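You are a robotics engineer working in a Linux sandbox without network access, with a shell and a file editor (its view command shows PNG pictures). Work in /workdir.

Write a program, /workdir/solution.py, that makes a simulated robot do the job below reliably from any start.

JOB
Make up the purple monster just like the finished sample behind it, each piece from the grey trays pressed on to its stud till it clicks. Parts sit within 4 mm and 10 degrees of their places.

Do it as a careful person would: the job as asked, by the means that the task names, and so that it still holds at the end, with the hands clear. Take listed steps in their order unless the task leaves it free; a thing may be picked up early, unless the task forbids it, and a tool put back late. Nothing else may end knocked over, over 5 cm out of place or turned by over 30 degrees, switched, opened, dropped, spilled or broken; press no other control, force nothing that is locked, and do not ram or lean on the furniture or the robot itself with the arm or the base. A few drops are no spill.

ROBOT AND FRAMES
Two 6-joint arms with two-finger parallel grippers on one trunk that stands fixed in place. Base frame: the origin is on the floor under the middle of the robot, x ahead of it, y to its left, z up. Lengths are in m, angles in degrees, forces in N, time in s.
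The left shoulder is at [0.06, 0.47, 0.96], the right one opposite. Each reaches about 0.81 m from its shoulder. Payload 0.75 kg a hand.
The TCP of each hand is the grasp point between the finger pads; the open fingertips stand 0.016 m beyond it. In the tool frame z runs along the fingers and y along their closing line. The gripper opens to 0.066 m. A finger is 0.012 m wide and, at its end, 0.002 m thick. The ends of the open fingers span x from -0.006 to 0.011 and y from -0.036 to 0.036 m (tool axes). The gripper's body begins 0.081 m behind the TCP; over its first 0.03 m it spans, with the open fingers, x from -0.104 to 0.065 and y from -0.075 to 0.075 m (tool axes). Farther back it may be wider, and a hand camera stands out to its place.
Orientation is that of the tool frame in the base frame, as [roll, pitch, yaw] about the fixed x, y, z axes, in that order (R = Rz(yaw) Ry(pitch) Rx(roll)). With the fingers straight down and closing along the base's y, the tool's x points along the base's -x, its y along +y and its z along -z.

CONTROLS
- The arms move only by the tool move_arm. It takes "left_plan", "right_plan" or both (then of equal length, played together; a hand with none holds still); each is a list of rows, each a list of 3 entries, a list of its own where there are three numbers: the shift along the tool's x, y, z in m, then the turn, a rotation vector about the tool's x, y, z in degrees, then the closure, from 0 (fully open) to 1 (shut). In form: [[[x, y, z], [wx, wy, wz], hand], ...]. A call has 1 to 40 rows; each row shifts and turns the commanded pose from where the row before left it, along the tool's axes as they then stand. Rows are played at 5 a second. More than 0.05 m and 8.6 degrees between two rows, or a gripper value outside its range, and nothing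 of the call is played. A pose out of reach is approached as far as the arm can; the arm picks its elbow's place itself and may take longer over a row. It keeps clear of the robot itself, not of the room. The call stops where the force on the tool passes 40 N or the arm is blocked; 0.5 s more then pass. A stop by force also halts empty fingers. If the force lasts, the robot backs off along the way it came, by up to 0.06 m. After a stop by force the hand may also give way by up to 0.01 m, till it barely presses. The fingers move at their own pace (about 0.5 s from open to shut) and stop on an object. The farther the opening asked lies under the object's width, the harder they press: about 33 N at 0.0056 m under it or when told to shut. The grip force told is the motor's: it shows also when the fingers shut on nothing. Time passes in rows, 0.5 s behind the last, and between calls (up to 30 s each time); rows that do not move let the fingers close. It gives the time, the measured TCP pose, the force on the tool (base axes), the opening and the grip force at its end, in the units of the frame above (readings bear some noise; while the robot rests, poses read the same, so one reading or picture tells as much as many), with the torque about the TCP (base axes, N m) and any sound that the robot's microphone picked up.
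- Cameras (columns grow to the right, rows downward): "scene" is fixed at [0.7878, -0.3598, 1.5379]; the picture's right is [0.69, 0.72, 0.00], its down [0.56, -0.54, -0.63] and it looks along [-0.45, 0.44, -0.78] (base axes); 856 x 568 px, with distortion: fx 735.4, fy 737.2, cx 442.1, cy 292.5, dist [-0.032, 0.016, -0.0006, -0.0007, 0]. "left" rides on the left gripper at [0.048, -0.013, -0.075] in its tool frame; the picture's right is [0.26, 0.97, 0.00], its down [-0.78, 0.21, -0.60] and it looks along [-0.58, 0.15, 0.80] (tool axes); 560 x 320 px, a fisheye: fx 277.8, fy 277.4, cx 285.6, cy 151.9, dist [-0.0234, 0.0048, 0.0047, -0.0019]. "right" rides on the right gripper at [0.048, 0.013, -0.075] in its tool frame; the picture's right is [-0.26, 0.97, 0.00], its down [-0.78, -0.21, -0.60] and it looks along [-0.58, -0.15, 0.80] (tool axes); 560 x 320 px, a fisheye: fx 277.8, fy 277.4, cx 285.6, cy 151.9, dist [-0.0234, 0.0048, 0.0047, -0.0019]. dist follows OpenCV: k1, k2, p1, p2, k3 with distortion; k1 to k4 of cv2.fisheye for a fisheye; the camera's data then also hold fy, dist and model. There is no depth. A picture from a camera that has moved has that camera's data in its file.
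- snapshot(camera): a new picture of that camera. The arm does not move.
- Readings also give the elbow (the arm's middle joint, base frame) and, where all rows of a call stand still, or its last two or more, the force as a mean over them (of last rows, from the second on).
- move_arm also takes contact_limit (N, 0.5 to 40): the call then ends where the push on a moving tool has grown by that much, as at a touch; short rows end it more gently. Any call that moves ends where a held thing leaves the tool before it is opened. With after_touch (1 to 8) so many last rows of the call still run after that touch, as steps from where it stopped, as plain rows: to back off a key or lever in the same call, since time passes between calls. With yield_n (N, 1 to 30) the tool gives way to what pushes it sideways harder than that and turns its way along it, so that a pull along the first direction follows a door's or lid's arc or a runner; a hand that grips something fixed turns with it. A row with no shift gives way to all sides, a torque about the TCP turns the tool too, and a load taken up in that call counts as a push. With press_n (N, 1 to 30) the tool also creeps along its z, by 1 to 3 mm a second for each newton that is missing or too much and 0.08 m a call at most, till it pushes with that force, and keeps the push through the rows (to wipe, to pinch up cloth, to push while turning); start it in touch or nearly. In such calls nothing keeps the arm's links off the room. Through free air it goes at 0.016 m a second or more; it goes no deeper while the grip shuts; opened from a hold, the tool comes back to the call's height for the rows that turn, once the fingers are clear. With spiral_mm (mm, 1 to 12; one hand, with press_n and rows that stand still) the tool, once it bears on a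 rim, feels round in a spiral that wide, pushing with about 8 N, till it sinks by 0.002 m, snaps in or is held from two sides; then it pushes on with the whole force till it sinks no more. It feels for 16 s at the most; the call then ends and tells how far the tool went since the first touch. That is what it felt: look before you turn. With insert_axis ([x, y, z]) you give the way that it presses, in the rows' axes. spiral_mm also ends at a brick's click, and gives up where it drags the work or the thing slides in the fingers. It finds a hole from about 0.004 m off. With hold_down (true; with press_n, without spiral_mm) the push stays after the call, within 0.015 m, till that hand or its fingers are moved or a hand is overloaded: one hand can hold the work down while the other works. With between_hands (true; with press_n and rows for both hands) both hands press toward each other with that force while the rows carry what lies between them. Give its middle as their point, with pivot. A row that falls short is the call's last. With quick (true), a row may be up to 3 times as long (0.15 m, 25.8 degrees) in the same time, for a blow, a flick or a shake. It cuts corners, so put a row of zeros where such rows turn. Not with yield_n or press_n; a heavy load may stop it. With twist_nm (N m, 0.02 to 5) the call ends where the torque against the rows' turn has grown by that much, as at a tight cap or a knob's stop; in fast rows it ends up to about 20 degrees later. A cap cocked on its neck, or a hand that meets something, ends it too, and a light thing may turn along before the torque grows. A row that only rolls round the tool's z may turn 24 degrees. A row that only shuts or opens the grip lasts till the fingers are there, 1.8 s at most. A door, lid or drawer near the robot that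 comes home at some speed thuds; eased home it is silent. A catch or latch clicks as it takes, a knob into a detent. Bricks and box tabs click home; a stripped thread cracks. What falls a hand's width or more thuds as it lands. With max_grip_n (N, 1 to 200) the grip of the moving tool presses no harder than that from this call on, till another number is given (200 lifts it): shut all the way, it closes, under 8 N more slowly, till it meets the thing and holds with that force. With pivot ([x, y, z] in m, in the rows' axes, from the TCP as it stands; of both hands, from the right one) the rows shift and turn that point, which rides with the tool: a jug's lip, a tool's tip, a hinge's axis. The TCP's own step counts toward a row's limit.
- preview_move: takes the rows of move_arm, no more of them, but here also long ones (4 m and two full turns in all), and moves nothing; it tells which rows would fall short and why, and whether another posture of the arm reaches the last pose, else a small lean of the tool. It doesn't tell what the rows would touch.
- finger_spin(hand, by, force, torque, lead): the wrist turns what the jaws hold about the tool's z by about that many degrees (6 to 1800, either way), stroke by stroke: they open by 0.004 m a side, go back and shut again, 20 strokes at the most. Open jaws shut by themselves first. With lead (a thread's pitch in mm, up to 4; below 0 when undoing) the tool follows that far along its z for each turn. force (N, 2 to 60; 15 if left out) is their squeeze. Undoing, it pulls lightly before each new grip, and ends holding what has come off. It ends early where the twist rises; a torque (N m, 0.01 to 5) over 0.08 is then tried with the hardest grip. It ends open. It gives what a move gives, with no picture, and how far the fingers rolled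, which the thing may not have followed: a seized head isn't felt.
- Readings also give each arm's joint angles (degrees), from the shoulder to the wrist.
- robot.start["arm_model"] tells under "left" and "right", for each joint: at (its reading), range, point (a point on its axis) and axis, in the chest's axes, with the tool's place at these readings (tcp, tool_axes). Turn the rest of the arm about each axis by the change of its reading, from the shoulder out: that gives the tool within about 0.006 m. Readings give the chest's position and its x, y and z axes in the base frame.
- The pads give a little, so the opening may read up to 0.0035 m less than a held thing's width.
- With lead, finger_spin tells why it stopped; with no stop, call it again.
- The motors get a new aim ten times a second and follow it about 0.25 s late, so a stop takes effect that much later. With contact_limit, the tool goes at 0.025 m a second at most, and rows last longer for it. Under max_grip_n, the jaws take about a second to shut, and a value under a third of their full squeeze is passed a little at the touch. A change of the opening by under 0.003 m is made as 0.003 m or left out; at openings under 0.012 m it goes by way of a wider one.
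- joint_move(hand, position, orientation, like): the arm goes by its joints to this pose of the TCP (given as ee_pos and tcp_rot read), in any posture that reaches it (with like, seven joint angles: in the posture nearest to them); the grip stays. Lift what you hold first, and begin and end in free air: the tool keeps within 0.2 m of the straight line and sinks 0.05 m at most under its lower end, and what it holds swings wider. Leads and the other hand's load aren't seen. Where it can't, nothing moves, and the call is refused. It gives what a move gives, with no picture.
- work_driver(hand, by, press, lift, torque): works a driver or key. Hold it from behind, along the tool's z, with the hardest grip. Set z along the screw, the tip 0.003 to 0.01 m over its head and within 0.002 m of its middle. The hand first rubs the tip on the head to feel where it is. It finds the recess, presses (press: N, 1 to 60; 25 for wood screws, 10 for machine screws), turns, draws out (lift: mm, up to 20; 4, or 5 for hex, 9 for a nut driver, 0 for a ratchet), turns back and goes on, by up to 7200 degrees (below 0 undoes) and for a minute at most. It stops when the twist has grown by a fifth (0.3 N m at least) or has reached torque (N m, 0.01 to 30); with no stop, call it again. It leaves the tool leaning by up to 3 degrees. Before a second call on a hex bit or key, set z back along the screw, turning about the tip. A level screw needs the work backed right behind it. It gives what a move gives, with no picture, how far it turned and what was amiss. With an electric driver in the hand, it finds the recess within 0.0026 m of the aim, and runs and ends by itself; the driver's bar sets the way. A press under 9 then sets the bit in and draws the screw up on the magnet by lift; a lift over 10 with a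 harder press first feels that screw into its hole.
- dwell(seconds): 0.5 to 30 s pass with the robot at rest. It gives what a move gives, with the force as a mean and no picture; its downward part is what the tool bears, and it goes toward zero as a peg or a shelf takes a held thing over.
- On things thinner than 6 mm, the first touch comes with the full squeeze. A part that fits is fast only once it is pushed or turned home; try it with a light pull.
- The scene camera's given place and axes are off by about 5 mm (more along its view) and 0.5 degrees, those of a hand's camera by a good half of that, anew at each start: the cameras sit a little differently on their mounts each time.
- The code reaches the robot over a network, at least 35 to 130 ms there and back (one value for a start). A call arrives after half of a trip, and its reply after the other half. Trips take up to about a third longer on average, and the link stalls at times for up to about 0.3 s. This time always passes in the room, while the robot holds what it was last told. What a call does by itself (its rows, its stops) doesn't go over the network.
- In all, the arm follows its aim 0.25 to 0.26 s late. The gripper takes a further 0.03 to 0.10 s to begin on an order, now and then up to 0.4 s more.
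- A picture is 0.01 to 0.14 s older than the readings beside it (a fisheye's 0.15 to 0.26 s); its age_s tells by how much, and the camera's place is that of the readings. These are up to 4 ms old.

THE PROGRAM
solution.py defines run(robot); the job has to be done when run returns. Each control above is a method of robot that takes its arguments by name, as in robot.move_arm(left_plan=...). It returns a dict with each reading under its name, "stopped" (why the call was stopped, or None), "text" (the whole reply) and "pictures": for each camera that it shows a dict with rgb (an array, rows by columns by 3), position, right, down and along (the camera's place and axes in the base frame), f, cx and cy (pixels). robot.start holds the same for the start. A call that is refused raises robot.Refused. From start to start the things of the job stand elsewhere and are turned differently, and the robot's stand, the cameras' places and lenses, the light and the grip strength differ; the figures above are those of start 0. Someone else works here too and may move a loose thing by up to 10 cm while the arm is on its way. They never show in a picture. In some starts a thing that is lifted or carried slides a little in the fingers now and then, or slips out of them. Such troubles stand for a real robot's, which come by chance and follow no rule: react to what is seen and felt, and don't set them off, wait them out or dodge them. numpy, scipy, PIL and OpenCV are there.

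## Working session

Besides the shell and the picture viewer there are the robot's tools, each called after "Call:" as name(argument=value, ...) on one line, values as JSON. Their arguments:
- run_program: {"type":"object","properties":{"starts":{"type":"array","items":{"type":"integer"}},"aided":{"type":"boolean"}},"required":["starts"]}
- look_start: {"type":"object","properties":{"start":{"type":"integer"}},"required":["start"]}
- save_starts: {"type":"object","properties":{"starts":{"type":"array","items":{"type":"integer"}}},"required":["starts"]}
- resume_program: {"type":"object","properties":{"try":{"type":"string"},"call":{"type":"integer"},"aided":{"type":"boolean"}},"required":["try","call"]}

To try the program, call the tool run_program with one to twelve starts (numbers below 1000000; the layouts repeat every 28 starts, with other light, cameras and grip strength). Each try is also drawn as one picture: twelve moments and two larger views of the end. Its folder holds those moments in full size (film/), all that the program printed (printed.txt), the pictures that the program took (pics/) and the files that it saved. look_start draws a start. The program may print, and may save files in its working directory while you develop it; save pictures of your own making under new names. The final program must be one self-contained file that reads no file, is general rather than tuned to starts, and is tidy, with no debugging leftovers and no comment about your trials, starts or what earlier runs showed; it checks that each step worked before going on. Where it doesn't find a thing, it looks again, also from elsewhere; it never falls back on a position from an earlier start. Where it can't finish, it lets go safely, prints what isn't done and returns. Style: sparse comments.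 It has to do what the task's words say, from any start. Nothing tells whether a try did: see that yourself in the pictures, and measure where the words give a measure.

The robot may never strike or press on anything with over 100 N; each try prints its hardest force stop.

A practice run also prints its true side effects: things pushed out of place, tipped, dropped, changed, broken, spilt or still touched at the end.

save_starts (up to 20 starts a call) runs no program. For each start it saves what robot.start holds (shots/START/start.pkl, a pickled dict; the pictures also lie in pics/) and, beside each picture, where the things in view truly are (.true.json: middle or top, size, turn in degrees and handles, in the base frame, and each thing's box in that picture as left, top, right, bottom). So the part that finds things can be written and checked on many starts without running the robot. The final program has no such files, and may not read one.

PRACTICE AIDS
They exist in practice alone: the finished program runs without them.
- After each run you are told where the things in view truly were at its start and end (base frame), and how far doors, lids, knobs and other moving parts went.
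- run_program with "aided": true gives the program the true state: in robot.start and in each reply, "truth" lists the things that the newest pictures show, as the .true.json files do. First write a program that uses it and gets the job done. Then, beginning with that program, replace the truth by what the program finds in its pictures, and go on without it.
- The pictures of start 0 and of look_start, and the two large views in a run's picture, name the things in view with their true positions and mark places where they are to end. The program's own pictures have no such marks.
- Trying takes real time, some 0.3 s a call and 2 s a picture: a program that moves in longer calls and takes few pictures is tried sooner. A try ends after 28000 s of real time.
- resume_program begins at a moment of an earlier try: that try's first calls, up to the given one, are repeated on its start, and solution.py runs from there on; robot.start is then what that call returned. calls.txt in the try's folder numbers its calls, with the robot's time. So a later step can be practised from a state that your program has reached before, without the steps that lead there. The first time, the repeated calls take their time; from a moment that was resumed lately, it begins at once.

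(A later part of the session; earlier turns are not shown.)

```bash
cd /workdir; cat src/e_things.py src/f_sight.py
```

```text
# ---------------------------------------------------------------- things

def piece_spheres(kind):
    z, r = np.array(PROFILES[kind]).T * MM
    along = np.linspace(min(r.max(), z[-1] / 2), max(z[-1] - 0.8 * r.max(), z[-1] / 2), int(z[-1] / 0.009))
    return spheres(np.outer(along, EZ), np.minimum(np.interp(along, z, r) + 1 * MM, r.max()))


def body_spheres(radius):
    pins = [apply(stud_pose(name), EZ * 4 * MM) for name in DESIGN]
    grid = corners(np.linspace(-38, 38, 5), np.linspace(-52, 52, 6), [21])
    return np.r_[spheres(grid, radius * MM), spheres(pins, 4 * MM)]


def headings(count, span=2 * np.pi):
    return [turn(EZ * a) for a in np.arange(count) * span / count]


def pinch(point, floor, direction, tilt):
    """The hand's pose with a point between its fingers, which reach down to a floor at most."""
    R = lean(direction, tilt)
    G = pose(R, point - R @ [3.3 * MM, 0, 0])
    return G @ pose(p=-EZ * max((floor - apply(G, FINGERTIP)[:, 2].min()) / np.cos(tilt), 5 * MM))


class Thing(Frame):
    """Something on the table: solids to see it by, and spheres to keep clear of."""
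    cell, enough, mark_weight, sight_range = 3 * MM, 0.6, 0.35, 0.55

    def __init__(self, belief, name, solids, balls, anchor):
        super().__init__(belief, pose(), np.zeros(6))
        self.name, self.solids, self.balls, self.anchor = name, solids, balls, np.array(anchor, float)
        self.pattern = solids
        self.known, self.lost = False, True
        self.false_places = []

    @property
    def missing(self):
        return self.lost or (isinstance(self.parent, Thing) and self.parent.lost)

    @property
    def middle(self):
        return apply(self.world, self.anchor)

    def height(self, R):
        """How high the anchor is over the ground when the thing is turned by R."""
        return self.anchor[2]

    def doubt(self, degrees, mm):
        """Allows for the thing having slid."""
        self.loosen(spread(degrees * EZ, mm * (EX + EY)))

    def found_at(self, T):
        self.put(T, spread(10 * EZ, 30 * (EX + EY)))
        self.known, self.lost = True, False


class Body(Thing):
    mark_weight, enough = 0.7, 0.75

    def __init__(self, belief):
        studs = {name: stud_solids(name) for name in DESIGN}
        super().__init__(belief, 'body', sum(studs.values(), [CUSHION]), body_spheres(22), EZ * 44 * MM)
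        self.core = body_spheres(15)
        self.spots = {name: solids[0] for name, solids in studs.items() if solids[0].facing[2]}
        self.pattern = [CUSHION, *self.spots.values()]
        self.postures = headings(60)

    def cover(self, piece):
        """From now on a piece on the face shows in place of its stud."""
        self.spots[piece.place] = turned(PROFILES[piece.kind], ['not purple'], piece.stud, facing=EZ)
        self.pattern = [CUSHION, *self.spots.values()]


class Tray(Thing):
    cell, enough = 5 * MM, 0.45
    HALF = np.array([0.13, 0.09])

    def __init__(self, belief):
        rim = np.r_[corners(np.linspace(-126, 126, 32), (-86, 86), [6]),
                    corners((-126, 126), np.linspace(-80, 80, 21), [6])]
        super().__init__(belief, 'tray', [tray_solid()], spheres(rim, 4.5 * MM), EZ * 8 * MM)
        self.postures = headings(45, np.pi)

    def beyond(self, X):
        """How far points lie outside the tray's outline, seen from above."""
        over = np.abs(apply(inverse(self.world), X)[..., :2]) - self.HALF
        return norm(np.maximum(over, 0)) + np.minimum(over.max(-1), 0)


class Sample(Thing):
    """The finished monster on its stand; x points away from its face."""
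    MONSTER = pose(turn(-EZ * 90 * DEG) @ turn(EX * 70.8 * DEG), [0.020, 0, 0.1625])
    enough = 0.3

    def __init__(self, belief):
        either = {'arm': ('purple', 'red', 'yellow'), 'leg': ('teal', 'red', 'yellow'), 'button': ('blue', 'orange')}
        self.parts, balls = {}, [moved(self.MONSTER, body_spheres(22))]
        for name, (kind, colours, _, _) in DESIGN.items():
            T = self.MONSTER @ stud_pose(name)
            self.parts[name] = piece_solids(kind, either.get(kind, colours), T)
            balls.append(moved(T, piece_spheres(kind)))
        balls = np.concatenate(balls) + [0, 0, 0, 8 * MM]
        stand = np.r_[corners(np.linspace(-42, 42, 6), np.linspace(-58, 58, 8), [10]),
                      corners([25], [0], range(30, 150, 20))]
        legs = self.parts['red-footed leg'] + self.parts['yellow-footed leg']
        trunk = Solid(apply(self.MONSTER, CUSHION.points), ['purple'], apply(self.MONSTER, cushion(24, 9)), noise=2.0)
        super().__init__(belief, 'sample', sum(self.parts.values(), [trunk]), np.r_[balls, spheres(stand, 16 * MM)],
                         (legs[0].centre + legs[2].centre) / 2)
        self.pattern = legs
        self.postures = [turn(EZ * a * DEG) for a in range(-45, 46, 15)]


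class Piece(Thing):
    """A loose piece; its origin is the mouth of its socket and z its axis."""
    cell, sight_range = 1.5 * MM, 0.45
    GRIPS = {'leg': 22, 'arm': 22, 'horn': 12, 'ear': 12, 'big eye': 11.5, 'small eye': 10.5, 'nose': 8.5, 'button': 8}

    def __init__(self, belief, name):
        self.kind, self.colours, _, axis = DESIGN[name]
        z, r = np.array(PROFILES[self.kind]).T * MM
        super().__init__(belief, name, piece_solids(self.kind, self.colours) + piece_marks(self.kind),
                         piece_spheres(self.kind), EZ * z[-1] / 2)
        self.skin = revolve(PROFILES[self.kind], 32)
        self.on_top, self.width = bool(axis[2]), 2 * r.max()
        self.grip_point = EZ * self.GRIPS[self.kind] * MM
        self.place = name
        self.postures = [np.eye(3)] if self.on_top else self.tilted(90, 24)
        self.tumbled = self.fixed = False

    @property
    def stud(self):
        return stud_pose(self.place)

    @staticmethod
    def tilted(degrees, count):
        return [R @ turn(EY * degrees * DEG) for R in headings(count)]

    def tumble(self):
        """From now on the piece may lie in any way."""
        self.tumbled, self.postures = True, self.tilted(90, 24)
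        if self.kind not in CUFFS:
            self.postures += [np.eye(3)]
        if self.kind == 'button':
            self.postures += self.tilted(180, 1)
        elif self.kind not in ('leg', 'arm', 'horn'):
            self.postures += self.tilted(30, 6) + self.tilted(60, 12) + self.tilted(125, 12)

    def height(self, R):
        return ((self.anchor - self.skin) @ R[2]).max()

    def resting(self, R, ground):
        """The piece's pose when it lies on a point of the ground, turned by R."""
        return pose(R, ground + EZ * self.height(R) - R @ self.anchor)

    def doubt(self, degrees, mm):
        if isinstance(self.parent, Arm):
            self.loosen(spread(2 * degrees * EY, mm * (0.6 * EX + EZ)))
        elif not self.fixed:
            super().doubt(degrees, mm)

    def found_at(self, T):
        tilt = 12 if self.tumbled else 0.7 if self.on_top else 1.5
        self.put(T, spread(np.array([tilt, tilt, 12]), np.array([15, 15, 2 if self.tumbled else 0.6])))
        self.known, self.lost = True, False

    def grasp(self, T, direction, tilt):
        """The hand's pose on the piece at T, as deep as the ground allows; the fingers close across the axis."""
        if abs(T[2, 2]) < 0.97:
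            direction += wrap(2 * (heading(T[:3, 2]) - direction)) / 2
        return pinch(apply(T, self.grip_point), apply(T, self.skin)[:, 2].min() + 2.5 * MM, direction, tilt)


# ---------------------------------------------------------------- sight

class Sight:
    """Sets the belief by one picture. Parts are (frame, solid, place of the solid in the frame)."""

    def __init__(self, view, camera, parts):
        self.view, self.camera, self.parts = view, camera, parts
        self.belief = camera.belief
        self.support = {}

    def places(self):
        lens = inverse(self.camera.world)
        frames = {frame: lens @ frame.world for frame in {part[0] for part in self.parts}}
        self.placed = [frames[frame] @ place for frame, _, place in self.parts]
        self.centres = np.array([apply(T, part[1].centre) for part, T in zip(self.parts, self.placed)])
        self.radii = np.array([part[1].radius for part in self.parts])
        return self.placed

    def in_sight(self, index):
        """The stretches of a part's outline that the picture should show."""
        (frame, solid, _), T, centre = self.parts[index], self.placed[index], self.centres[index]
        reach = solid.radius / norm(centre) * self.view.focus[0]
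        if not solid.faces(-unit(centre) @ T[:3, :3]) or not self.view.within(self.view.project(centre), -reach):
            return np.zeros((0, 3)), np.zeros((0, 2)), np.zeros((0, 2))
        X, U, N = self.view.outline(solid, T)
        Y = apply(T, X)
        ok = self.view.within(U) & (Y[:, 2] > 0.3 * norm(Y))
        if solid.colours == ('dark',):
            ok &= X[:, 2] > -22 * MM
        gaps = norm(np.cross(unit(centre), self.centres)) - solid.radius * norm(self.centres) / norm(centre)
        for k in np.flatnonzero(gaps < self.radii + 0.005):
            owner, other, _ = self.parts[k]
            if k != index and ok.any() and other.colours != ('grey',):
                back = inverse(self.placed[k])
                soft = other is CUSHION or (owner is frame and other.facing is None)
                blends = other.colours == ('dark',) or other.colours == solid.colours
                ok[ok] = ~other.hides(back[:3, 3], apply(back, Y[ok]), -1.5 * MM if soft else 1 * MM, blends)
        return X[ok], U[ok], N[ok]

    def information(self, frame, X, M, noise, N=None, softness=1e3):
        """The information in points X of a frame that lie on the planes M through the lens."""
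        lens, lens_moves = self.linear(self.camera)
        T, moves = self.linear(frame)
        X, M = apply(T, X), M @ lens[:3, :3].T
        scale = self.view.focus[0] / norm(X - lens[:3, 3])
        r = ((X - lens[:3, 3]) * M).sum(1) * scale
        A = np.c_[np.cross(X, M), M] * scale[:, None]
        weight = 1 / (1 + (r / softness) ** 2) / noise ** 2
        if N is not None:
            # An outline may as a whole look a little swollen or shifted.
            weight *= min(1, 60 / len(r))
            A = np.c_[A, 0.6 * noise * N, np.full(len(r), 1.2 * noise)]
        H, g = A.T @ (A * weight[:, None]), A.T @ (weight * r)
        if N is not None:
            K = H[:6, 6:] @ np.linalg.inv(H[6:, 6:] + np.eye(3))
            H, g = H[:6, :6] - K @ H[6:, :6], g[:6] - K @ g[6:]
        J = moves - lens_moves
        return J.T @ H @ J, J.T @ g, r

    def linear(self, frame):
        if frame not in self.linears:
            self.linears[frame] = frame.linear()
        return self.linears[frame]

    def capture(self, thing):
        """Finds a thing near where it should be; returns how well it shows there, or None if it is out of sight."""
        self.places()
        self.linears = {}
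        index = [k for k, (frame, solid, _) in enumerate(self.parts) if frame is thing and solid.facing is None][:2]
        outlines = [(self.parts[k][1], *self.in_sight(k)) for k in index]
        count = sum(len(U) for _, _, U, _ in outlines)
        size = outlines[0][0].radius / norm(self.centres[index[0]]) * self.view.focus[0]
        if count < np.clip(0.7 * size, 9, 50):
            return None
        middle = np.concatenate([X for _, X, _, _ in outlines]).mean(0)
        at = self.view.project(apply(self.placed[index[0]], middle))
        (lens, lens_moves), (world, moves) = self.linear(self.camera), self.linear(thing)
        M = self.view.planes(np.array([at, at]), np.eye(2)) @ lens[:3, :3].T
        point = apply(world, middle)
        A = np.c_[np.cross(point, M), M] @ (moves - lens_moves) * self.view.focus[0] / norm(point - lens[:3, 3])
        depth = np.clip(0.15 * size, 2, 10)
        S = A @ self.belief.P @ A.T + (1 + 0.3 * depth) ** 2 * np.eye(2)
        span = np.minimum(3.5 * np.sqrt(np.diag(S)) + 2 * depth, 110)
        shifts = np.stack(np.meshgrid(*[np.linspace(-s, s, 2 * int(min(s, 24)) + 1) for s in span]), -1).reshape(-1, 2)
        few = slice(None, None, 1 + count // 70)
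        score = sum(self.view.match(solid.colours, U[few], N[few], shifts, depth) * len(U) / count
                    for solid, _, U, N in outlines if len(U))
        surprise = np.einsum('ij,jk,ik->i', shifts, np.linalg.inv(S), shifts)
        best = np.argmax(score - 0.05 * np.log1p(surprise))
        if score[best] > SEEN and (surprise[best] > 8 or np.trace(S) > 30):
            if surprise[best] > 8:
                thing.doubt(6, 8)

            def measure(_):
                self.linears = {}
                return self.information(thing, np.array([middle, middle]), M, 1 + 0.3 * depth)[:2]

            M = self.view.planes(np.array([at, at]) + shifts[best], np.eye(2))
            self.belief.fit(measure, 2)
        return score[best]

    def refine(self, frames):
        """Fits the outlines of these frames; support then holds for each solid how many points were due and fit."""
        reaches, found = (8, 8, 5, 5, 3, 3), []

        def measure(k):
            if k % 2 == 0:
                self.places()
                found.clear()
                for index, (frame, solid, place) in enumerate(self.parts):
                    if frame in frames and solid.colours:
                        X, U, N = self.in_sight(index)
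                        if len(X) >= 4:
                            reach = reaches[k] if solid.facing is None else min(reaches[k], 4)
                            E, ok = self.view.edges(solid.colours, U, N, reach)
                            found.append((frame, solid, apply(place, X[ok]), E[ok], N[ok], len(X)))
            H, g = np.zeros_like(self.belief.P), np.zeros(len(self.belief.P))
            self.support, self.linears = {}, {}
            for frame, solid, X, E, N, due in found:
                self.support[frame, solid] = due, 0
                if len(X) >= max(4, 0.25 * due):
                    dH, dg, r = self.information(frame, X, self.view.planes(E, N), solid.noise, N,
                                                 solid.noise * reaches[k] / 2)
                    H, g = H + dH, g + dg
                    self.support[frame, solid] = due, (np.abs(r) < 1 + solid.noise).sum()
            return H, g

        self.belief.fit(measure, len(reaches))
        self.found = found

    def agreement(self, thing):
        """The shares of a thing's main outlines and of its marks that fit, where enough of them was due."""
        shares = []
        for mark in (False, True):
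            counts = [n for (frame, solid), n in self.support.items()
                      if frame is thing and mark == (solid.facing is not None)]
            due, fit = np.sum(counts + [(0, 0)], 0)
            shares += [fit / due] * bool(due >= (40 if isinstance(thing, Body) else 10))
        return shares

    def ground(self, thing, centre, reach):
        """A level grid of points, their pixels and whether they are in plain sight."""
        offsets = np.arange(-int(reach / thing.cell), int(reach / thing.cell) + 1) * thing.cell
        X = centre + np.stack(np.meshgrid(offsets, offsets, [0]), -1)[:, :, 0]
        Y = apply(inverse(self.camera.world), X)
        U = self.view.project(Y)
        plain = self.view.within(U, 2) & (Y[..., 2] > 0.4 * norm(Y))
        coarse, ok = Y[::2, ::2], plain[::2, ::2].copy()
        for (frame, solid, _), T in zip(self.parts, self.places()):
            if solid.facing is None and ok.any() and (solid.colours != ('grey',) or isinstance(thing, Tray)):
                back = inverse(T)
                ok[ok] = ~solid.hides(back[:3, 3], apply(back, coarse[ok]), 1.5 * MM, solid is not CUSHION)
        return X, U, plain & np.kron(ok, np.ones((2, 2), bool))[:len(X), :len(X)]

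    def locate(self, thing, centre, reach, penalty):
        """Searches a level square for a thing in any of its postures; gives a score and the place of its anchor."""
        extent = 1.5 * max(norm(solid.centre - thing.anchor) + solid.radius for solid in thing.pattern)
        X, U, plain = self.ground(thing, centre, reach + extent)
        toward = unit(self.camera.world[:3, 3] - centre)
        half = int(extent / thing.cell)
        maps = {}
        for colours in {solid.colours for solid in thing.pattern}:
            m = sample(self.view.mask(*colours), U)
            if colours[0] in ('white', 'black'):
                width = int((0.04 if colours[0] == 'white' else 0.014) / thing.cell)
                m = np.minimum(cv2.morphologyEx(m, cv2.MORPH_TOPHAT, np.ones((width, width), np.uint8)), 1.2)
            maps[colours] = np.where(plain, m, 0.3).astype(np.float32)
        barred = 9.0 * (np.abs(X - centre).max(-1) > reach) + penalty(X)
        best = -np.inf, None, None
        for R in thing.postures:
            score, kernels = -barred, {}
            seen = [solid for solid in thing.pattern if solid.faces(toward @ R)]
            marks = sum(solid.facing is not None for solid in seen)
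            for solid in seen:
                P = (solid.points - thing.anchor) @ R.T
                flat = (P - toward * P[:, 2:] / max(toward[2], 0.3))[:, :2] / thing.cell + half
                inner = np.zeros((2 * half + 1,) * 2, np.uint8)
                cv2.fillConvexPoly(inner, cv2.convexHull((flat * 16).astype(np.int32)), 1, shift=4)
                band = 2 * int(np.clip(0.25 * np.sqrt(inner.sum() / np.pi), 2, 4)) + 1
                outer = cv2.dilate(inner, cv2.getStructuringElement(cv2.MORPH_ELLIPSE, (band, band))) - inner
                weight = 1 / (len(seen) - marks) if solid.facing is None else thing.mark_weight / marks
                kernel = weight * (inner / max(inner.sum(), 1) - outer / max(outer.sum(), 1))
                kernels[solid.colours] = kernels.get(solid.colours, 0) + kernel
                score = score - 0.15 * weight * (solid.facing is not None)
            for colours, kernel in kernels.items():
                score = score + cv2.filter2D(maps[colours], -1, kernel.astype(np.float32))
            if score.max() > best[0]:
                best = score.max(), R, X.reshape(-1, 3)[score.argmax()]
        return best
```

```bash
cd /workdir; cat src/g_world.py src/h_plan.py
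```

```text
# ---------------------------------------------------------------- world

BODY_TOP = 0.0428


class World:
    """What the robot knows of the table, kept up to date by the hands' cameras."""

    def __init__(self, robot):
        self.belief = Belief()
        self.arms = self.left, self.right = [Arm(robot, self.belief, side) for side in ('left', 'right')]
        self.left.other, self.right.other = self.right, self.left
        self.body, self.sample = Body(self.belief), Sample(self.belief)
        self.trays = [Tray(self.belief), Tray(self.belief)]
        self.pieces = [Piece(self.belief, name) for name in DESIGN]
        self.things = [self.body, self.sample] + self.trays + self.pieces
        self.field, self.backdrop = None, np.zeros((0, 4))
        self.seen = set()

    def fence(self):
        """The table is known to be there, and free of other things, between the trays and the body."""
        outline = np.concatenate([apply(thing.world, thing.solids[0].points) for thing in self.trays + [self.body]])
        ring = outline[ConvexHull(outline[:, :2]).vertices] * [1, 1, 0]
        self.field = Solid(np.r_[ring, ring + 2 * EZ])
        X = corners(range(0, 900, 3), range(-700, 900, 25), [1000 * TABLE_Z]).reshape(300, -1, 3)
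        inside = self.field.outside(X) < 0
        far = np.where(inside, X[..., 0], 0).max(0)
        edge = np.c_[far, X[0, :, 1:]][far > 0]
        rows = (0.055, 0.025, 0.025), (0.11, 0.025, 0.045), (0.27, 0.1, 0.1)
        self.backdrop = np.concatenate([spheres(edge + [back, 0, up], radius) for back, up, radius in rows])

    def ground(self, X):
        on_tray = np.any([tray.known and tray.beyond(X) < 0 for tray in self.trays], 0)
        return np.where(on_tray, TRAY_Z, TABLE_Z)

    def obstacles(self, *without):
        """Spheres of all that stands on the table, but for these things and what they bear."""
        things = [t for t in self.things if t.known and t not in without and t.parent not in self.arms + list(without)]
        return np.concatenate([self.backdrop] + [moved(thing.world, thing.balls) for thing in things])

    def sight(self, arm, view):
        parts = [(thing, solid, pose()) for thing in self.things if not thing.missing for solid in thing.solids]
        parts += [(hand, solid, pose(p=offset)) for hand in self.arms for solid, offset in hand_parts(hand.width)]
        return Sight(view, arm.camera, parts + [(arm.other, solid, pose()) for solid in HOUSING])

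    def check_load(self, arm):
        piece = arm.load
        if isinstance(piece, Piece) and arm.width < piece.width - 6 * MM:
            piece.hang_on(None)
            piece.tumble()
            piece.lost, arm.load = True, None
            raise Trouble(f'the {piece.name} slipped out')

    def look(self, arm, *needed):
        """Takes a picture and goes by it; the needed things have to be about where they were."""
        self.check_load(arm)
        view = arm.look()
        self.sight(arm, view).refine([arm])
        before = [thing.world for thing in needed]
        for thing in self.things:
            thing.doubt(0.15, 0.2)
        self.settle(arm, view, self.things)
        for thing in self.things:
            if thing.known and thing.lost:
                self.spot(arm, view, thing, thing.middle, 0.13)
        for thing, T in zip(needed, before):
            if thing.missing or np.any(np.greater(apart(T, thing.world), (0.02, 25 * DEG))):
                raise Trouble(f'the {thing.name} is not where it was')
        return view

    def settle(self, arm, view, things):
        """Fits these things to a picture; loose ones that it does not show where they should be are lost."""
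        sight, lens = self.sight(arm, view), arm.camera.world[:3, 3]
        things = [thing for thing in things if not thing.missing and norm(thing.middle - lens) < thing.sight_range]
        saved = self.belief.save()
        scores = {thing: sight.capture(thing) for thing in things}
        sight.refine([arm] + [t for t in things if scores[t] is not None or t.parent or t is self.body])
        shares = {thing: sight.agreement(thing) for thing in things}
        self.seen = {thing for thing in things if shares[thing] and max(shares[thing]) > 0.4}
        judge = {thing: min if thing is self.body else max for thing in things}
        wrong = [t for t in things if not t.parent and shares[t] and judge[t](shares[t]) < 0.25]
        if wrong:
            self.belief.restore(saved)
            for thing in wrong:
                thing.lost = True
            self.settle(arm, view, things)
        return scores, shares, sight

    def spot(self, arm, view, thing, centre, reach):
        """Searches a picture for a missing thing around a point; tells whether it was found."""
        def unlikely(X):
            cost = 0.5 * norm((X - centre)[..., :2]) * thing.known
            if isinstance(thing, Piece):
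                cost += (self.ground(X) < TRAY_Z) * (0.05 if self.field else 9)
                cost += 0.12 * (self.field.outside(X) > 0.03) if self.field else 0
            return cost + sum(9.0 * (norm((X - p)[..., :2]) < 0.012) for p in thing.false_places)

        def off_body(X):
            return 9.0 * np.any(np.abs(apply(inverse(self.body.world), X)[..., :2]) > [0.055, 0.07], -1)

        sight, lens = self.sight(arm, view), arm.camera.world[:3, 3]
        if norm((centre - lens)[:2]) > thing.sight_range + reach - 0.1:
            return False
        levels = [(TRAY_Z if isinstance(thing, Piece) else TABLE_Z, unlikely)]
        if isinstance(thing, Piece) and thing.tumbled and not self.body.missing:
            levels.append((TABLE_Z + BODY_TOP, off_body))
        best = thing.enough, None
        for floor, penalty in levels:
            point = sight.locate(thing, np.r_[centre[:2], floor + thing.height(thing.postures[0])], reach, penalty)[2]
            score, R, point = sight.locate(thing, point, 6 * thing.cell, penalty)
            if score > best[0]:
                height = (self.ground(point) if floor == TRAY_Z else floor) + thing.height(R)
                point = lens + (point - lens) * (height - lens[2]) / (point[2] - lens[2])
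                best = score, pose(R, point - R @ thing.anchor)
        if best[1] is not None:
            saved = self.belief.save()
            thing.found_at(best[1])
            self.settle(arm, view, [thing])
            if thing not in self.seen:
                self.belief.restore(saved)
        return not thing.lost

    def read_sample(self, arm, view):
        """Gives pieces that differ only in colour the places that they have on the sample."""
        def shows(place, piece):
            point = apply(inverse(arm.camera.world) @ self.sample.world, self.sample.parts[place][-1].centre)
            return sample(view.mask(piece.colours[-1]), view.project(point) + NEARBY).mean()

        for a, b in combinations(self.pieces, 2):
            if a.kind == b.kind and a.colours != b.colours:
                if shows(a.place, b) + shows(b.place, a) > shows(a.place, a) + shows(b.place, b) + 0.4:
                    a.place, b.place = b.place, a.place

    def misfit(self, piece):
        """Where a piece's socket is in the frame of its stud."""
        return (inverse(self.body.world @ piece.stud) @ piece.world)[:3, 3]


# ---------------------------------------------------------------- planning

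NO_WAY = np.inf, None
TILTS = np.array([0, 10, 20, -15, 30, 37, -30, 45, 52, -45]) * DEG
TIP_CORNER = FINGERTIP[1]


def backed(T, distance):
    """The pose drawn back between straight up and along the fingers."""
    return shifted(T, distance * unit(EZ - T[:3, 2]))


def before_stud(T, axis):
    return backed(shifted(T, 0.02 * axis), 0.05 - 0.025 * abs(axis[2]))


def over(value, limit, scale):
    return (max(value - limit, 0) / scale) ** 2


def strain(q):
    _, _, elbow, forearm, pitch, roll = np.degrees(q)
    return over(45, elbow, 18) + over(abs(forearm), 0, 90) + over(25, pitch, 15) + (roll / 170) ** 4


def slant(T):
    return over(np.arccos(np.clip(-T[2, 2], -1, 1)), 0, 25 * DEG) * (2 if T[2, 0] > 0 else 1)


def crowding(gap, wanted=8 * MM):
    return over(wanted, gap, 3 * MM) if gap > -2 * MM else np.inf


class Room:
    """What one arm has to keep clear of, with its fingers open so far and its load."""

    def __init__(self, arm, width, *balls, load=None):
        self.arm, self.balls, self.load = arm, np.concatenate(balls), load
        fingers = [(solid, offset, 0 if solid.colours else 4 * MM) for solid, offset in hand_parts(width)]
        self.parts = fingers + [(solid, np.zeros(3), 5 * MM) for solid in HOUSING]

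    def clearance(self, q):
        T, links = self.arm.posture(q)
        balls = moved(inverse(T), self.balls)
        gaps = [gap_between(links, self.balls[self.balls[:, 2] + self.balls[:, 3] > links[:, 2].min() - 0.09])]
        for solid, offset, margin in self.parts:
            gaps.append((solid.outside(balls[:, :3] - offset) - balls[:, 3]).min(initial=1.0) - margin)
            gaps.append(apply(T, solid.points + offset)[:, 2].min() - TABLE_Z + 6 * MM - 3 * margin)
        if self.load is not None:
            gaps.append(gap_between(self.load, balls))
        return min(gaps)

    def cost(self, poses, wanted=8 * MM):
        worst = 0
        for T in poses:
            q = self.arm.solve(T)
            if q is None:
                return np.inf
            worst = max(worst, strain(q) + crowding(self.clearance(q), wanted))
        return worst

    def choose(self, options, bound=np.inf, wanted=8 * MM, patience=999):
        """The cheapest of options (cost so far, poses that the hand passes, what to return)."""
        best = bound, None
        for k, (cost, poses, label) in enumerate(sorted(options, key=lambda option: option[0])):
            if cost + 0.03 >= best[0] or (k > patience and best[0] < 10):
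                break
            cost += self.cost(poses, wanted)
            if cost < best[0]:
                best = cost, label
        return NO_WAY if best[1] is None else best


class Planner(World):
    """Chooses views, grasps, places and ways."""

    def way_to(self, arm, goal, width):
        """Readings along a free way to a pose."""
        load = moved(arm.load.T, arm.load.balls) if arm.load else None
        room = Room(arm, width, self.obstacles(), arm.other.balls(arm.other.q, arm.other.width), load=load)
        start, end = arm.world, arm.reach(goal)
        wanted = min(0.015, room.clearance(arm.q), room.clearance(end)) - 1 * MM
        best = min(wanted, 0) - 3 * MM, None
        for pull, height in product((0, 0.05, 0.12, 0.2), (0, 0.09, 0.13, 0.19, 0.28)):
            vias = [shifted(T, EZ * max(TABLE_Z + height - T[2, 3], 0) - pull * level(heading(T[:3, 3] - arm.shoulder)))
                    for T in (start, goal)]
            stops = [arm.q] + [arm.solve(T, 5 * DEG) for T in vias] + [end]
            if any(q is None for q in stops):
                continue
            path = []
            for a, b in zip(stops, stops[1:]):
                count = int(np.max(np.abs(b - a) / DEG / [2.5, 3, 4, 6, 6, 7]) + 0.9)
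                path += list(np.linspace(a, b, count + 1)[1:]) + [b]
            gap = 1.0
            for q in path:
                gap = min(gap, room.clearance(q))
                if gap <= best[0]:
                    break
            else:
                best = gap, path
            if best[0] >= wanted:
                break
        if best[1] is None:
            raise Trouble(f'no free way for the {arm.side} arm')
        return best[1]

    def viewpoint(self, arm, point, distance, askew):
        lens = arm.camera.T[:3, 3]
        line = unit(np.array([-0.25 if arm.load else -0.35, -6 * lens[1], 0.93]))
        options = []
        for tilt, spin in product(range(0, 61, 10), range(-90, 91, 15)):
            R = lean(heading(point - arm.shoulder) + spin * DEG, tilt * DEG)
            T = pose(R, point - R @ (lens + distance * line))
            options.append(((tilt / 30) ** 2 + ((spin - askew) / 25) ** 2, [T], T))
        return Room(arm, FULL_WIDTH, self.obstacles()).choose(options, wanted=0.025)[1]

    def grasps(self, arm, piece, T):
        """For each way in which the piece at T can sit in the hand: cost, direction and tilt of the best grasp."""
        room = Room(arm, piece.width + 12 * MM, self.obstacles(piece))
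        if abs(T[2, 2]) < 0.97:
            groups = heading(T[:3, 2]) + np.array([[0], [np.pi]])
        else:
            groups = [heading(T[:3, 3] - arm.shoulder) + wrap(np.arange(18) * 20 * DEG)]
        found = []
        for tilt, directions in product(TILTS, groups):
            poses = [piece.grasp(T, direction, tilt) for direction in directions]
            cost, direction = room.choose([(slant(G) + 0.1 * abs(d - directions[0]), (G, backed(G, 0.06)), d)
                                           for d, G in zip(directions, poses)])
            if direction is not None:
                found.append((cost, direction, tilt))
        return sorted(found)

    def placing(self, arm, piece, held, rest=None, bound=np.inf):
        """The best pose of the hand to bring a held piece on to its stud, or to rest at a pose."""
        if rest is None:
            target, balls = self.body.world @ piece.stud, [moved(self.body.world, self.body.core)]
            balls += [self.obstacles(self.body, piece)] + [moved(p.world, p.balls) for p in self.pieces if p.fixed]
            if not piece.on_top and (arm is self.right or held[0, 2] > 0):
                return NO_WAY
        else:
            target, balls = rest, [self.obstacles(piece)]
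        axis, options = target[:3, 2], []
        first = aligned(lean(heading(target[:3, 3] - arm.shoulder), 0), held[:3, 2], axis)
        if abs(axis[2]) < 0.9:
            first = turn(axis * swing(axis, first[:, 2], -EZ)) @ first
        for spin in wrap(np.arange(24) * 15 * DEG):
            R = turn(axis * spin) @ first
            T = pose(R, target[:3, 3] - R @ held[:3, 3])
            if R[2, 2] < -0.5 and abs(R[2, 1]) < 0.3:
                options.append((slant(T) + 0.1 * abs(spin), (T, before_stud(T, axis * (rest is None))), T))
        cost, T = Room(arm, piece.width + 8 * MM, *balls).choose(options, bound)
        if T is not None and rest is None and not piece.on_top and slant(T) > 0.1:
            cost += 2 * slant(T) + over(self.holding(piece, self.body.world, (T, before_stud(T, axis)))[0], 4, 2)
        return (cost, T) if cost < bound else NO_WAY

    def carry(self, arm, piece, T, grasps, rest=None, bound=np.inf):
        """The cheapest of these grasps for taking the piece from T to its stud, or to rest."""
        best = bound, None
        for cost, *grasp in grasps:
            if cost < best[0]:
                cost += self.placing(arm, piece, inverse(piece.grasp(T, *grasp)) @ T, rest, best[0] - cost)[0]
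                best = min(best, (cost, grasp), key=lambda option: option[0])
        return NO_WAY if best[1] is None else best

    def free_spots(self, arm, piece):
        """A few free places for a piece that both this arm and the left one reach, with their costs."""
        X = corners(range(150, 700, 15), range(-450, 750, 15), [1000 * TRAY_Z])
        X = X[self.field.outside(X) < -0.03]
        X[:, 2] = self.ground(X)
        balls = self.obstacles(piece)
        gaps = (cdist(X + 0.01 * EZ, balls[:, :3]) - balls[:, 3]).min(1) - piece.anchor[2]
        costs = np.array([over(0.035, gap, 0.012) + 1.5 * (x[2] < TRAY_Z) + 2 * norm(x - piece.middle)
                          + sum(over(norm((x - a.shoulder)[:2]), 0.53, 0.06) for a in (arm, self.left))
                          for x, gap in zip(X, gaps)]) + 99 * (gaps < 0.012)
        spots = []
        while len(spots) < 3 and costs.min() < 99:
            spots.append((costs.min() / 3, X[costs.argmin()]))
            costs[norm(X - spots[-1][1]) < 0.025] = 99
        return spots

    def rests(self, arm, piece):
        """Poses to set a piece down in, with their costs: as it goes on, or else turned half way there."""
        lying = [(0 if not piece.on_top else 12, R) for R in piece.tilted(90, 8)]
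        postures = [(0, np.eye(3))] + lying if piece.on_top else lying
        return sorted(((cost + more, piece.resting(R, X)) for cost, X in self.free_spots(arm, piece)
                       for more, R in postures), key=lambda rest: rest[0])

    def stopover(self, arm, piece, bring, bound=np.inf):
        """The best rest from which the left hand goes on; bring(rest, bound) gives a cost and a way to get there."""
        best = bound, None
        for cost, rest in self.rests(arm, piece):
            more, way = bring(rest, best[0] - cost)
            if way is not None:
                grasps = self.grasps(self.left, piece, rest)
                cost += more + min(self.carry(self.left, piece, rest, grasps)[0], 25)
                best = min(best, (cost, way), key=lambda option: option[0])
        return NO_WAY if best[1] is None else best

    def route(self, piece):
        """Which hand takes the piece and how, and whether it can put it straight on."""
        T = piece.world
        grasps = {arm: self.grasps(arm, piece, T) for arm in self.arms}
        routes = [(*self.carry(arm, piece, T, grasps[arm]), arm, True) for arm in self.arms]
        for arm in self.arms:
            bound = min(route[0] for route in routes) - 2.5
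            if bound > 0 and grasps[arm]:
                cost, grasp = self.stopover(arm, piece, partial(self.carry, arm, piece, T, grasps[arm]), bound)
                routes.append((cost + 2.5, grasp, arm, False))
        _, grasp, arm, direct = min(routes, key=lambda route: route[0])
        if grasp is None:
            raise Trouble(f'no hand can take the {piece.name}')
        return arm, grasp, direct

    def holding(self, piece, W, left_poses, bound=np.inf):
        """How the right hand best presses the body down at W while the left pushes a piece on: cost and pose."""
        arm, stud, options = self.right, piece.stud, []
        balls = [self.left.balls(q, piece.width + 8 * MM) for q in map(self.left.solve, left_poses) if q is not None]
        pins = np.array([spot.centre for spot in self.body.spots.values()])
        for point in corners(range(-36, 37, 12), range(-48, 49, 12), [1000 * BODY_TOP]):
            aside, _, along = apply(inverse(stud), point)[[1, 0, 2]]
            if norm(pins - point).min() > 0.015 and abs(aside) < 0.03 and along < -0.045:
                X = apply(W, point)
                for tilt, spin in product((30, 38, 45, 52, 58), (0, -20, 20)):
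                    R = lean(heading(X - arm.shoulder) + spin * DEG, tilt * DEG)
                    T = pose(R, X - R @ TIP_CORNER)
                    cost = (aside / 0.02) ** 2 + over(tilt, 30, 20) + (spin / 50) ** 2
                    if norm(apply(T, -0.2 * EZ) - arm.shoulder) < 0.6:
                        options.append((cost, (T, backed(T, 0.04)), T))
        balls = np.concatenate(balls + [self.obstacles(self.body), self.outline(W, self.body.core)])
        balls = balls[(balls[:, :3] - W[:3, 3]) @ unit(W[:3, 3] - arm.shoulder) < 0.1]
        return Room(arm, 0, balls).choose(options, bound, patience=40)

    def outline(self, W, balls):
        """These spheres of the body and those of the pieces on it, were it to lie at W."""
        return moved(W, np.concatenate([balls] + [moved(p.stud, p.balls) for p in self.pieces if p.fixed]))

    def station_cost(self, pieces, W, bound=np.inf):
        """How well two hands can put these pieces on with the body at W."""
        room = Room(self.left, pieces[0].width + 8 * MM, self.obstacles(self.body), self.outline(W, self.body.core))
        worst = 0
        for piece in pieces:
            S = W @ piece.stud
            T = piece.grasp(S, heading(S[:3, 2]), 0)
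            poses = T, before_stud(T, S[:3, 2])
            cost = room.cost(poses)
            worst = max(worst, cost + (self.holding(piece, W, poses, bound - cost)[0] if max(cost, worst) < bound else 0))
        return worst

    def station(self, pieces):
        """Where the body should lie for these pieces of one side; None if it lies well enough."""
        def rough_cost(W):
            side = abs(wrap(heading(W[:3, :3] @ axis) - 90 * DEG))
            return (crowding(gap_between(moved(W, balls), standing), 0.01) + over(side, 15 * DEG, 30 * DEG)
                    + over(self.field.outside(W[:3, 3]), -0.06, 0.008)
                    + over(norm((W[:3, 3] - self.right.shoulder)[:2]), 0.68, 0.06))

        now, axis, standing = self.body.world, pieces[0].stud[:3, 2], self.obstacles(self.body)
        coming = [moved(p.stud @ pose(p=gap * EZ), p.balls) for p in pieces for gap in (0, 0.012)]
        balls = self.outline(pose(), np.concatenate([self.body.balls] + coming))
        places = corners(range(200, 650, 10), range(-200, 600, 10), [1000 * TABLE_Z])
        places = places[(self.field.outside(places) < -0.04) & np.all([t.beyond(places) > 0.06 for t in self.trays], 0)]
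        options = []
        for facing in range(30, 151, 15):
            poses = [pose(turn(EZ * (facing * DEG - heading(axis))), X) for X in places]
            options += sorted(((rough_cost(W) + 3 * apart(W, now)[0], W) for W in poses), key=lambda o: o[0])[:4:3]
        best = rough_cost(now) - 2.5, None
        best = best[0] + (self.station_cost(pieces, now) if best[0] < 30 else np.inf), None
        for cost, W in sorted(options, key=lambda option: option[0])[:8]:
            if cost + 0.5 < best[0]:
                best = min(best, (cost + self.station_cost(pieces, W, best[0] - cost), W), key=lambda option: option[0])
        if best[0] == np.inf:
            raise Trouble('there is no room to work on the body')
        return best[1]

    def track(self, goal):
        """Poses of the body along the freest way to a goal: it slides to a place, turns there and slides on."""
        def line(a, b):
            return list(np.linspace(a, b, int(np.max(np.abs(b - a) / [0.01, 0.01, 5 * DEG])) + 2)[1:])

        def cost(path):
            gaps = [gap_between(moved(W, balls), standing) for W in path]
            return sum(0.03 + 0.1 * over(6 * MM, gap, 2.5 * MM) + over(-2 * MM, gap, 1 * MM) for gap in gaps)

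        now, standing, balls = self.body.world, self.obstacles(self.body), self.outline(pose(), self.body.balls)
        first = heading(now[:3, 0])
        spin = wrap(heading(goal[:3, 0]) - first)
        X = goal[:3, 3] + corners(range(-60, 61, 10), range(-100, 101, 10), [20])
        X = X[self.field.outside(X) < -0.035]
        roomy = X[np.argsort(norm(X - goal[:3, 3]) / 8 - (cdist(X, standing[:, :3]) - standing[:, 3]).min(1))[:3]]
        paths = []
        for last in (first + spin, first + spin - np.sign(spin) * 2 * np.pi):
            a, b = np.r_[now[:2, 3], first], np.r_[goal[:2, 3], last]
            for via in [now[:2, 3], goal[:2, 3], *roomy[:, :2]]:
                c, d = np.r_[via, first], np.r_[via, last]
                paths += [line(a, c) + line(c, d) + line(d, b), line(a, c) + line(c, b)]
        return min(([pose(turn(EZ * yaw), [x, y, TABLE_Z]) for x, y, yaw in path] for path in paths), key=cost)

    def handle(self, path):
        """How the left hand best takes the body by a pin of its face, in the body's frame, and how far it gets."""
        arm, now = self.left, self.body.world
        room, best = Room(arm, 0.02, self.obstacles(self.body)), (np.inf, None, 0)
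        free = [p.stud[:3, 3] for p in self.pieces if p.on_top and not p.fixed]
        if not free:
            raise Trouble('the body has no pin left to move it by')
        pin = min(free, key=norm)
        on_body = Room(arm, 0.02, self.obstacles(self.body), self.outline(now, np.zeros((0, 4))))
        for tilt, direction in product((0, 12, 24), np.arange(18) * 20):
            held = pinch(pin + EZ * 5 * MM, pin[2] + 1.5 * MM, direction * DEG, tilt * DEG)
            cost, done = on_body.cost([now @ held, backed(now @ held, 0.035)]), 0
            q = arm.solve(now @ held)
            for k in [*range(0, len(path) - 1, 3), len(path) - 1] if cost + tilt / 12 < best[0] else []:
                more, before, q = room.cost([path[k] @ held]), q, arm.solve(path[k] @ held)
                if more > 12 or np.abs(q - before).max() > 1:
                    break
                cost, done = max(cost, more), k + 1
            cost += tilt / 12 + (8 + 20 * (1 - done / len(path))) * (done < len(path))
            if done and cost < best[0]:
                best = cost, held, done
        if best[1] is None:
            raise Trouble('the body cannot be taken hold of')
        return best[1:]
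```

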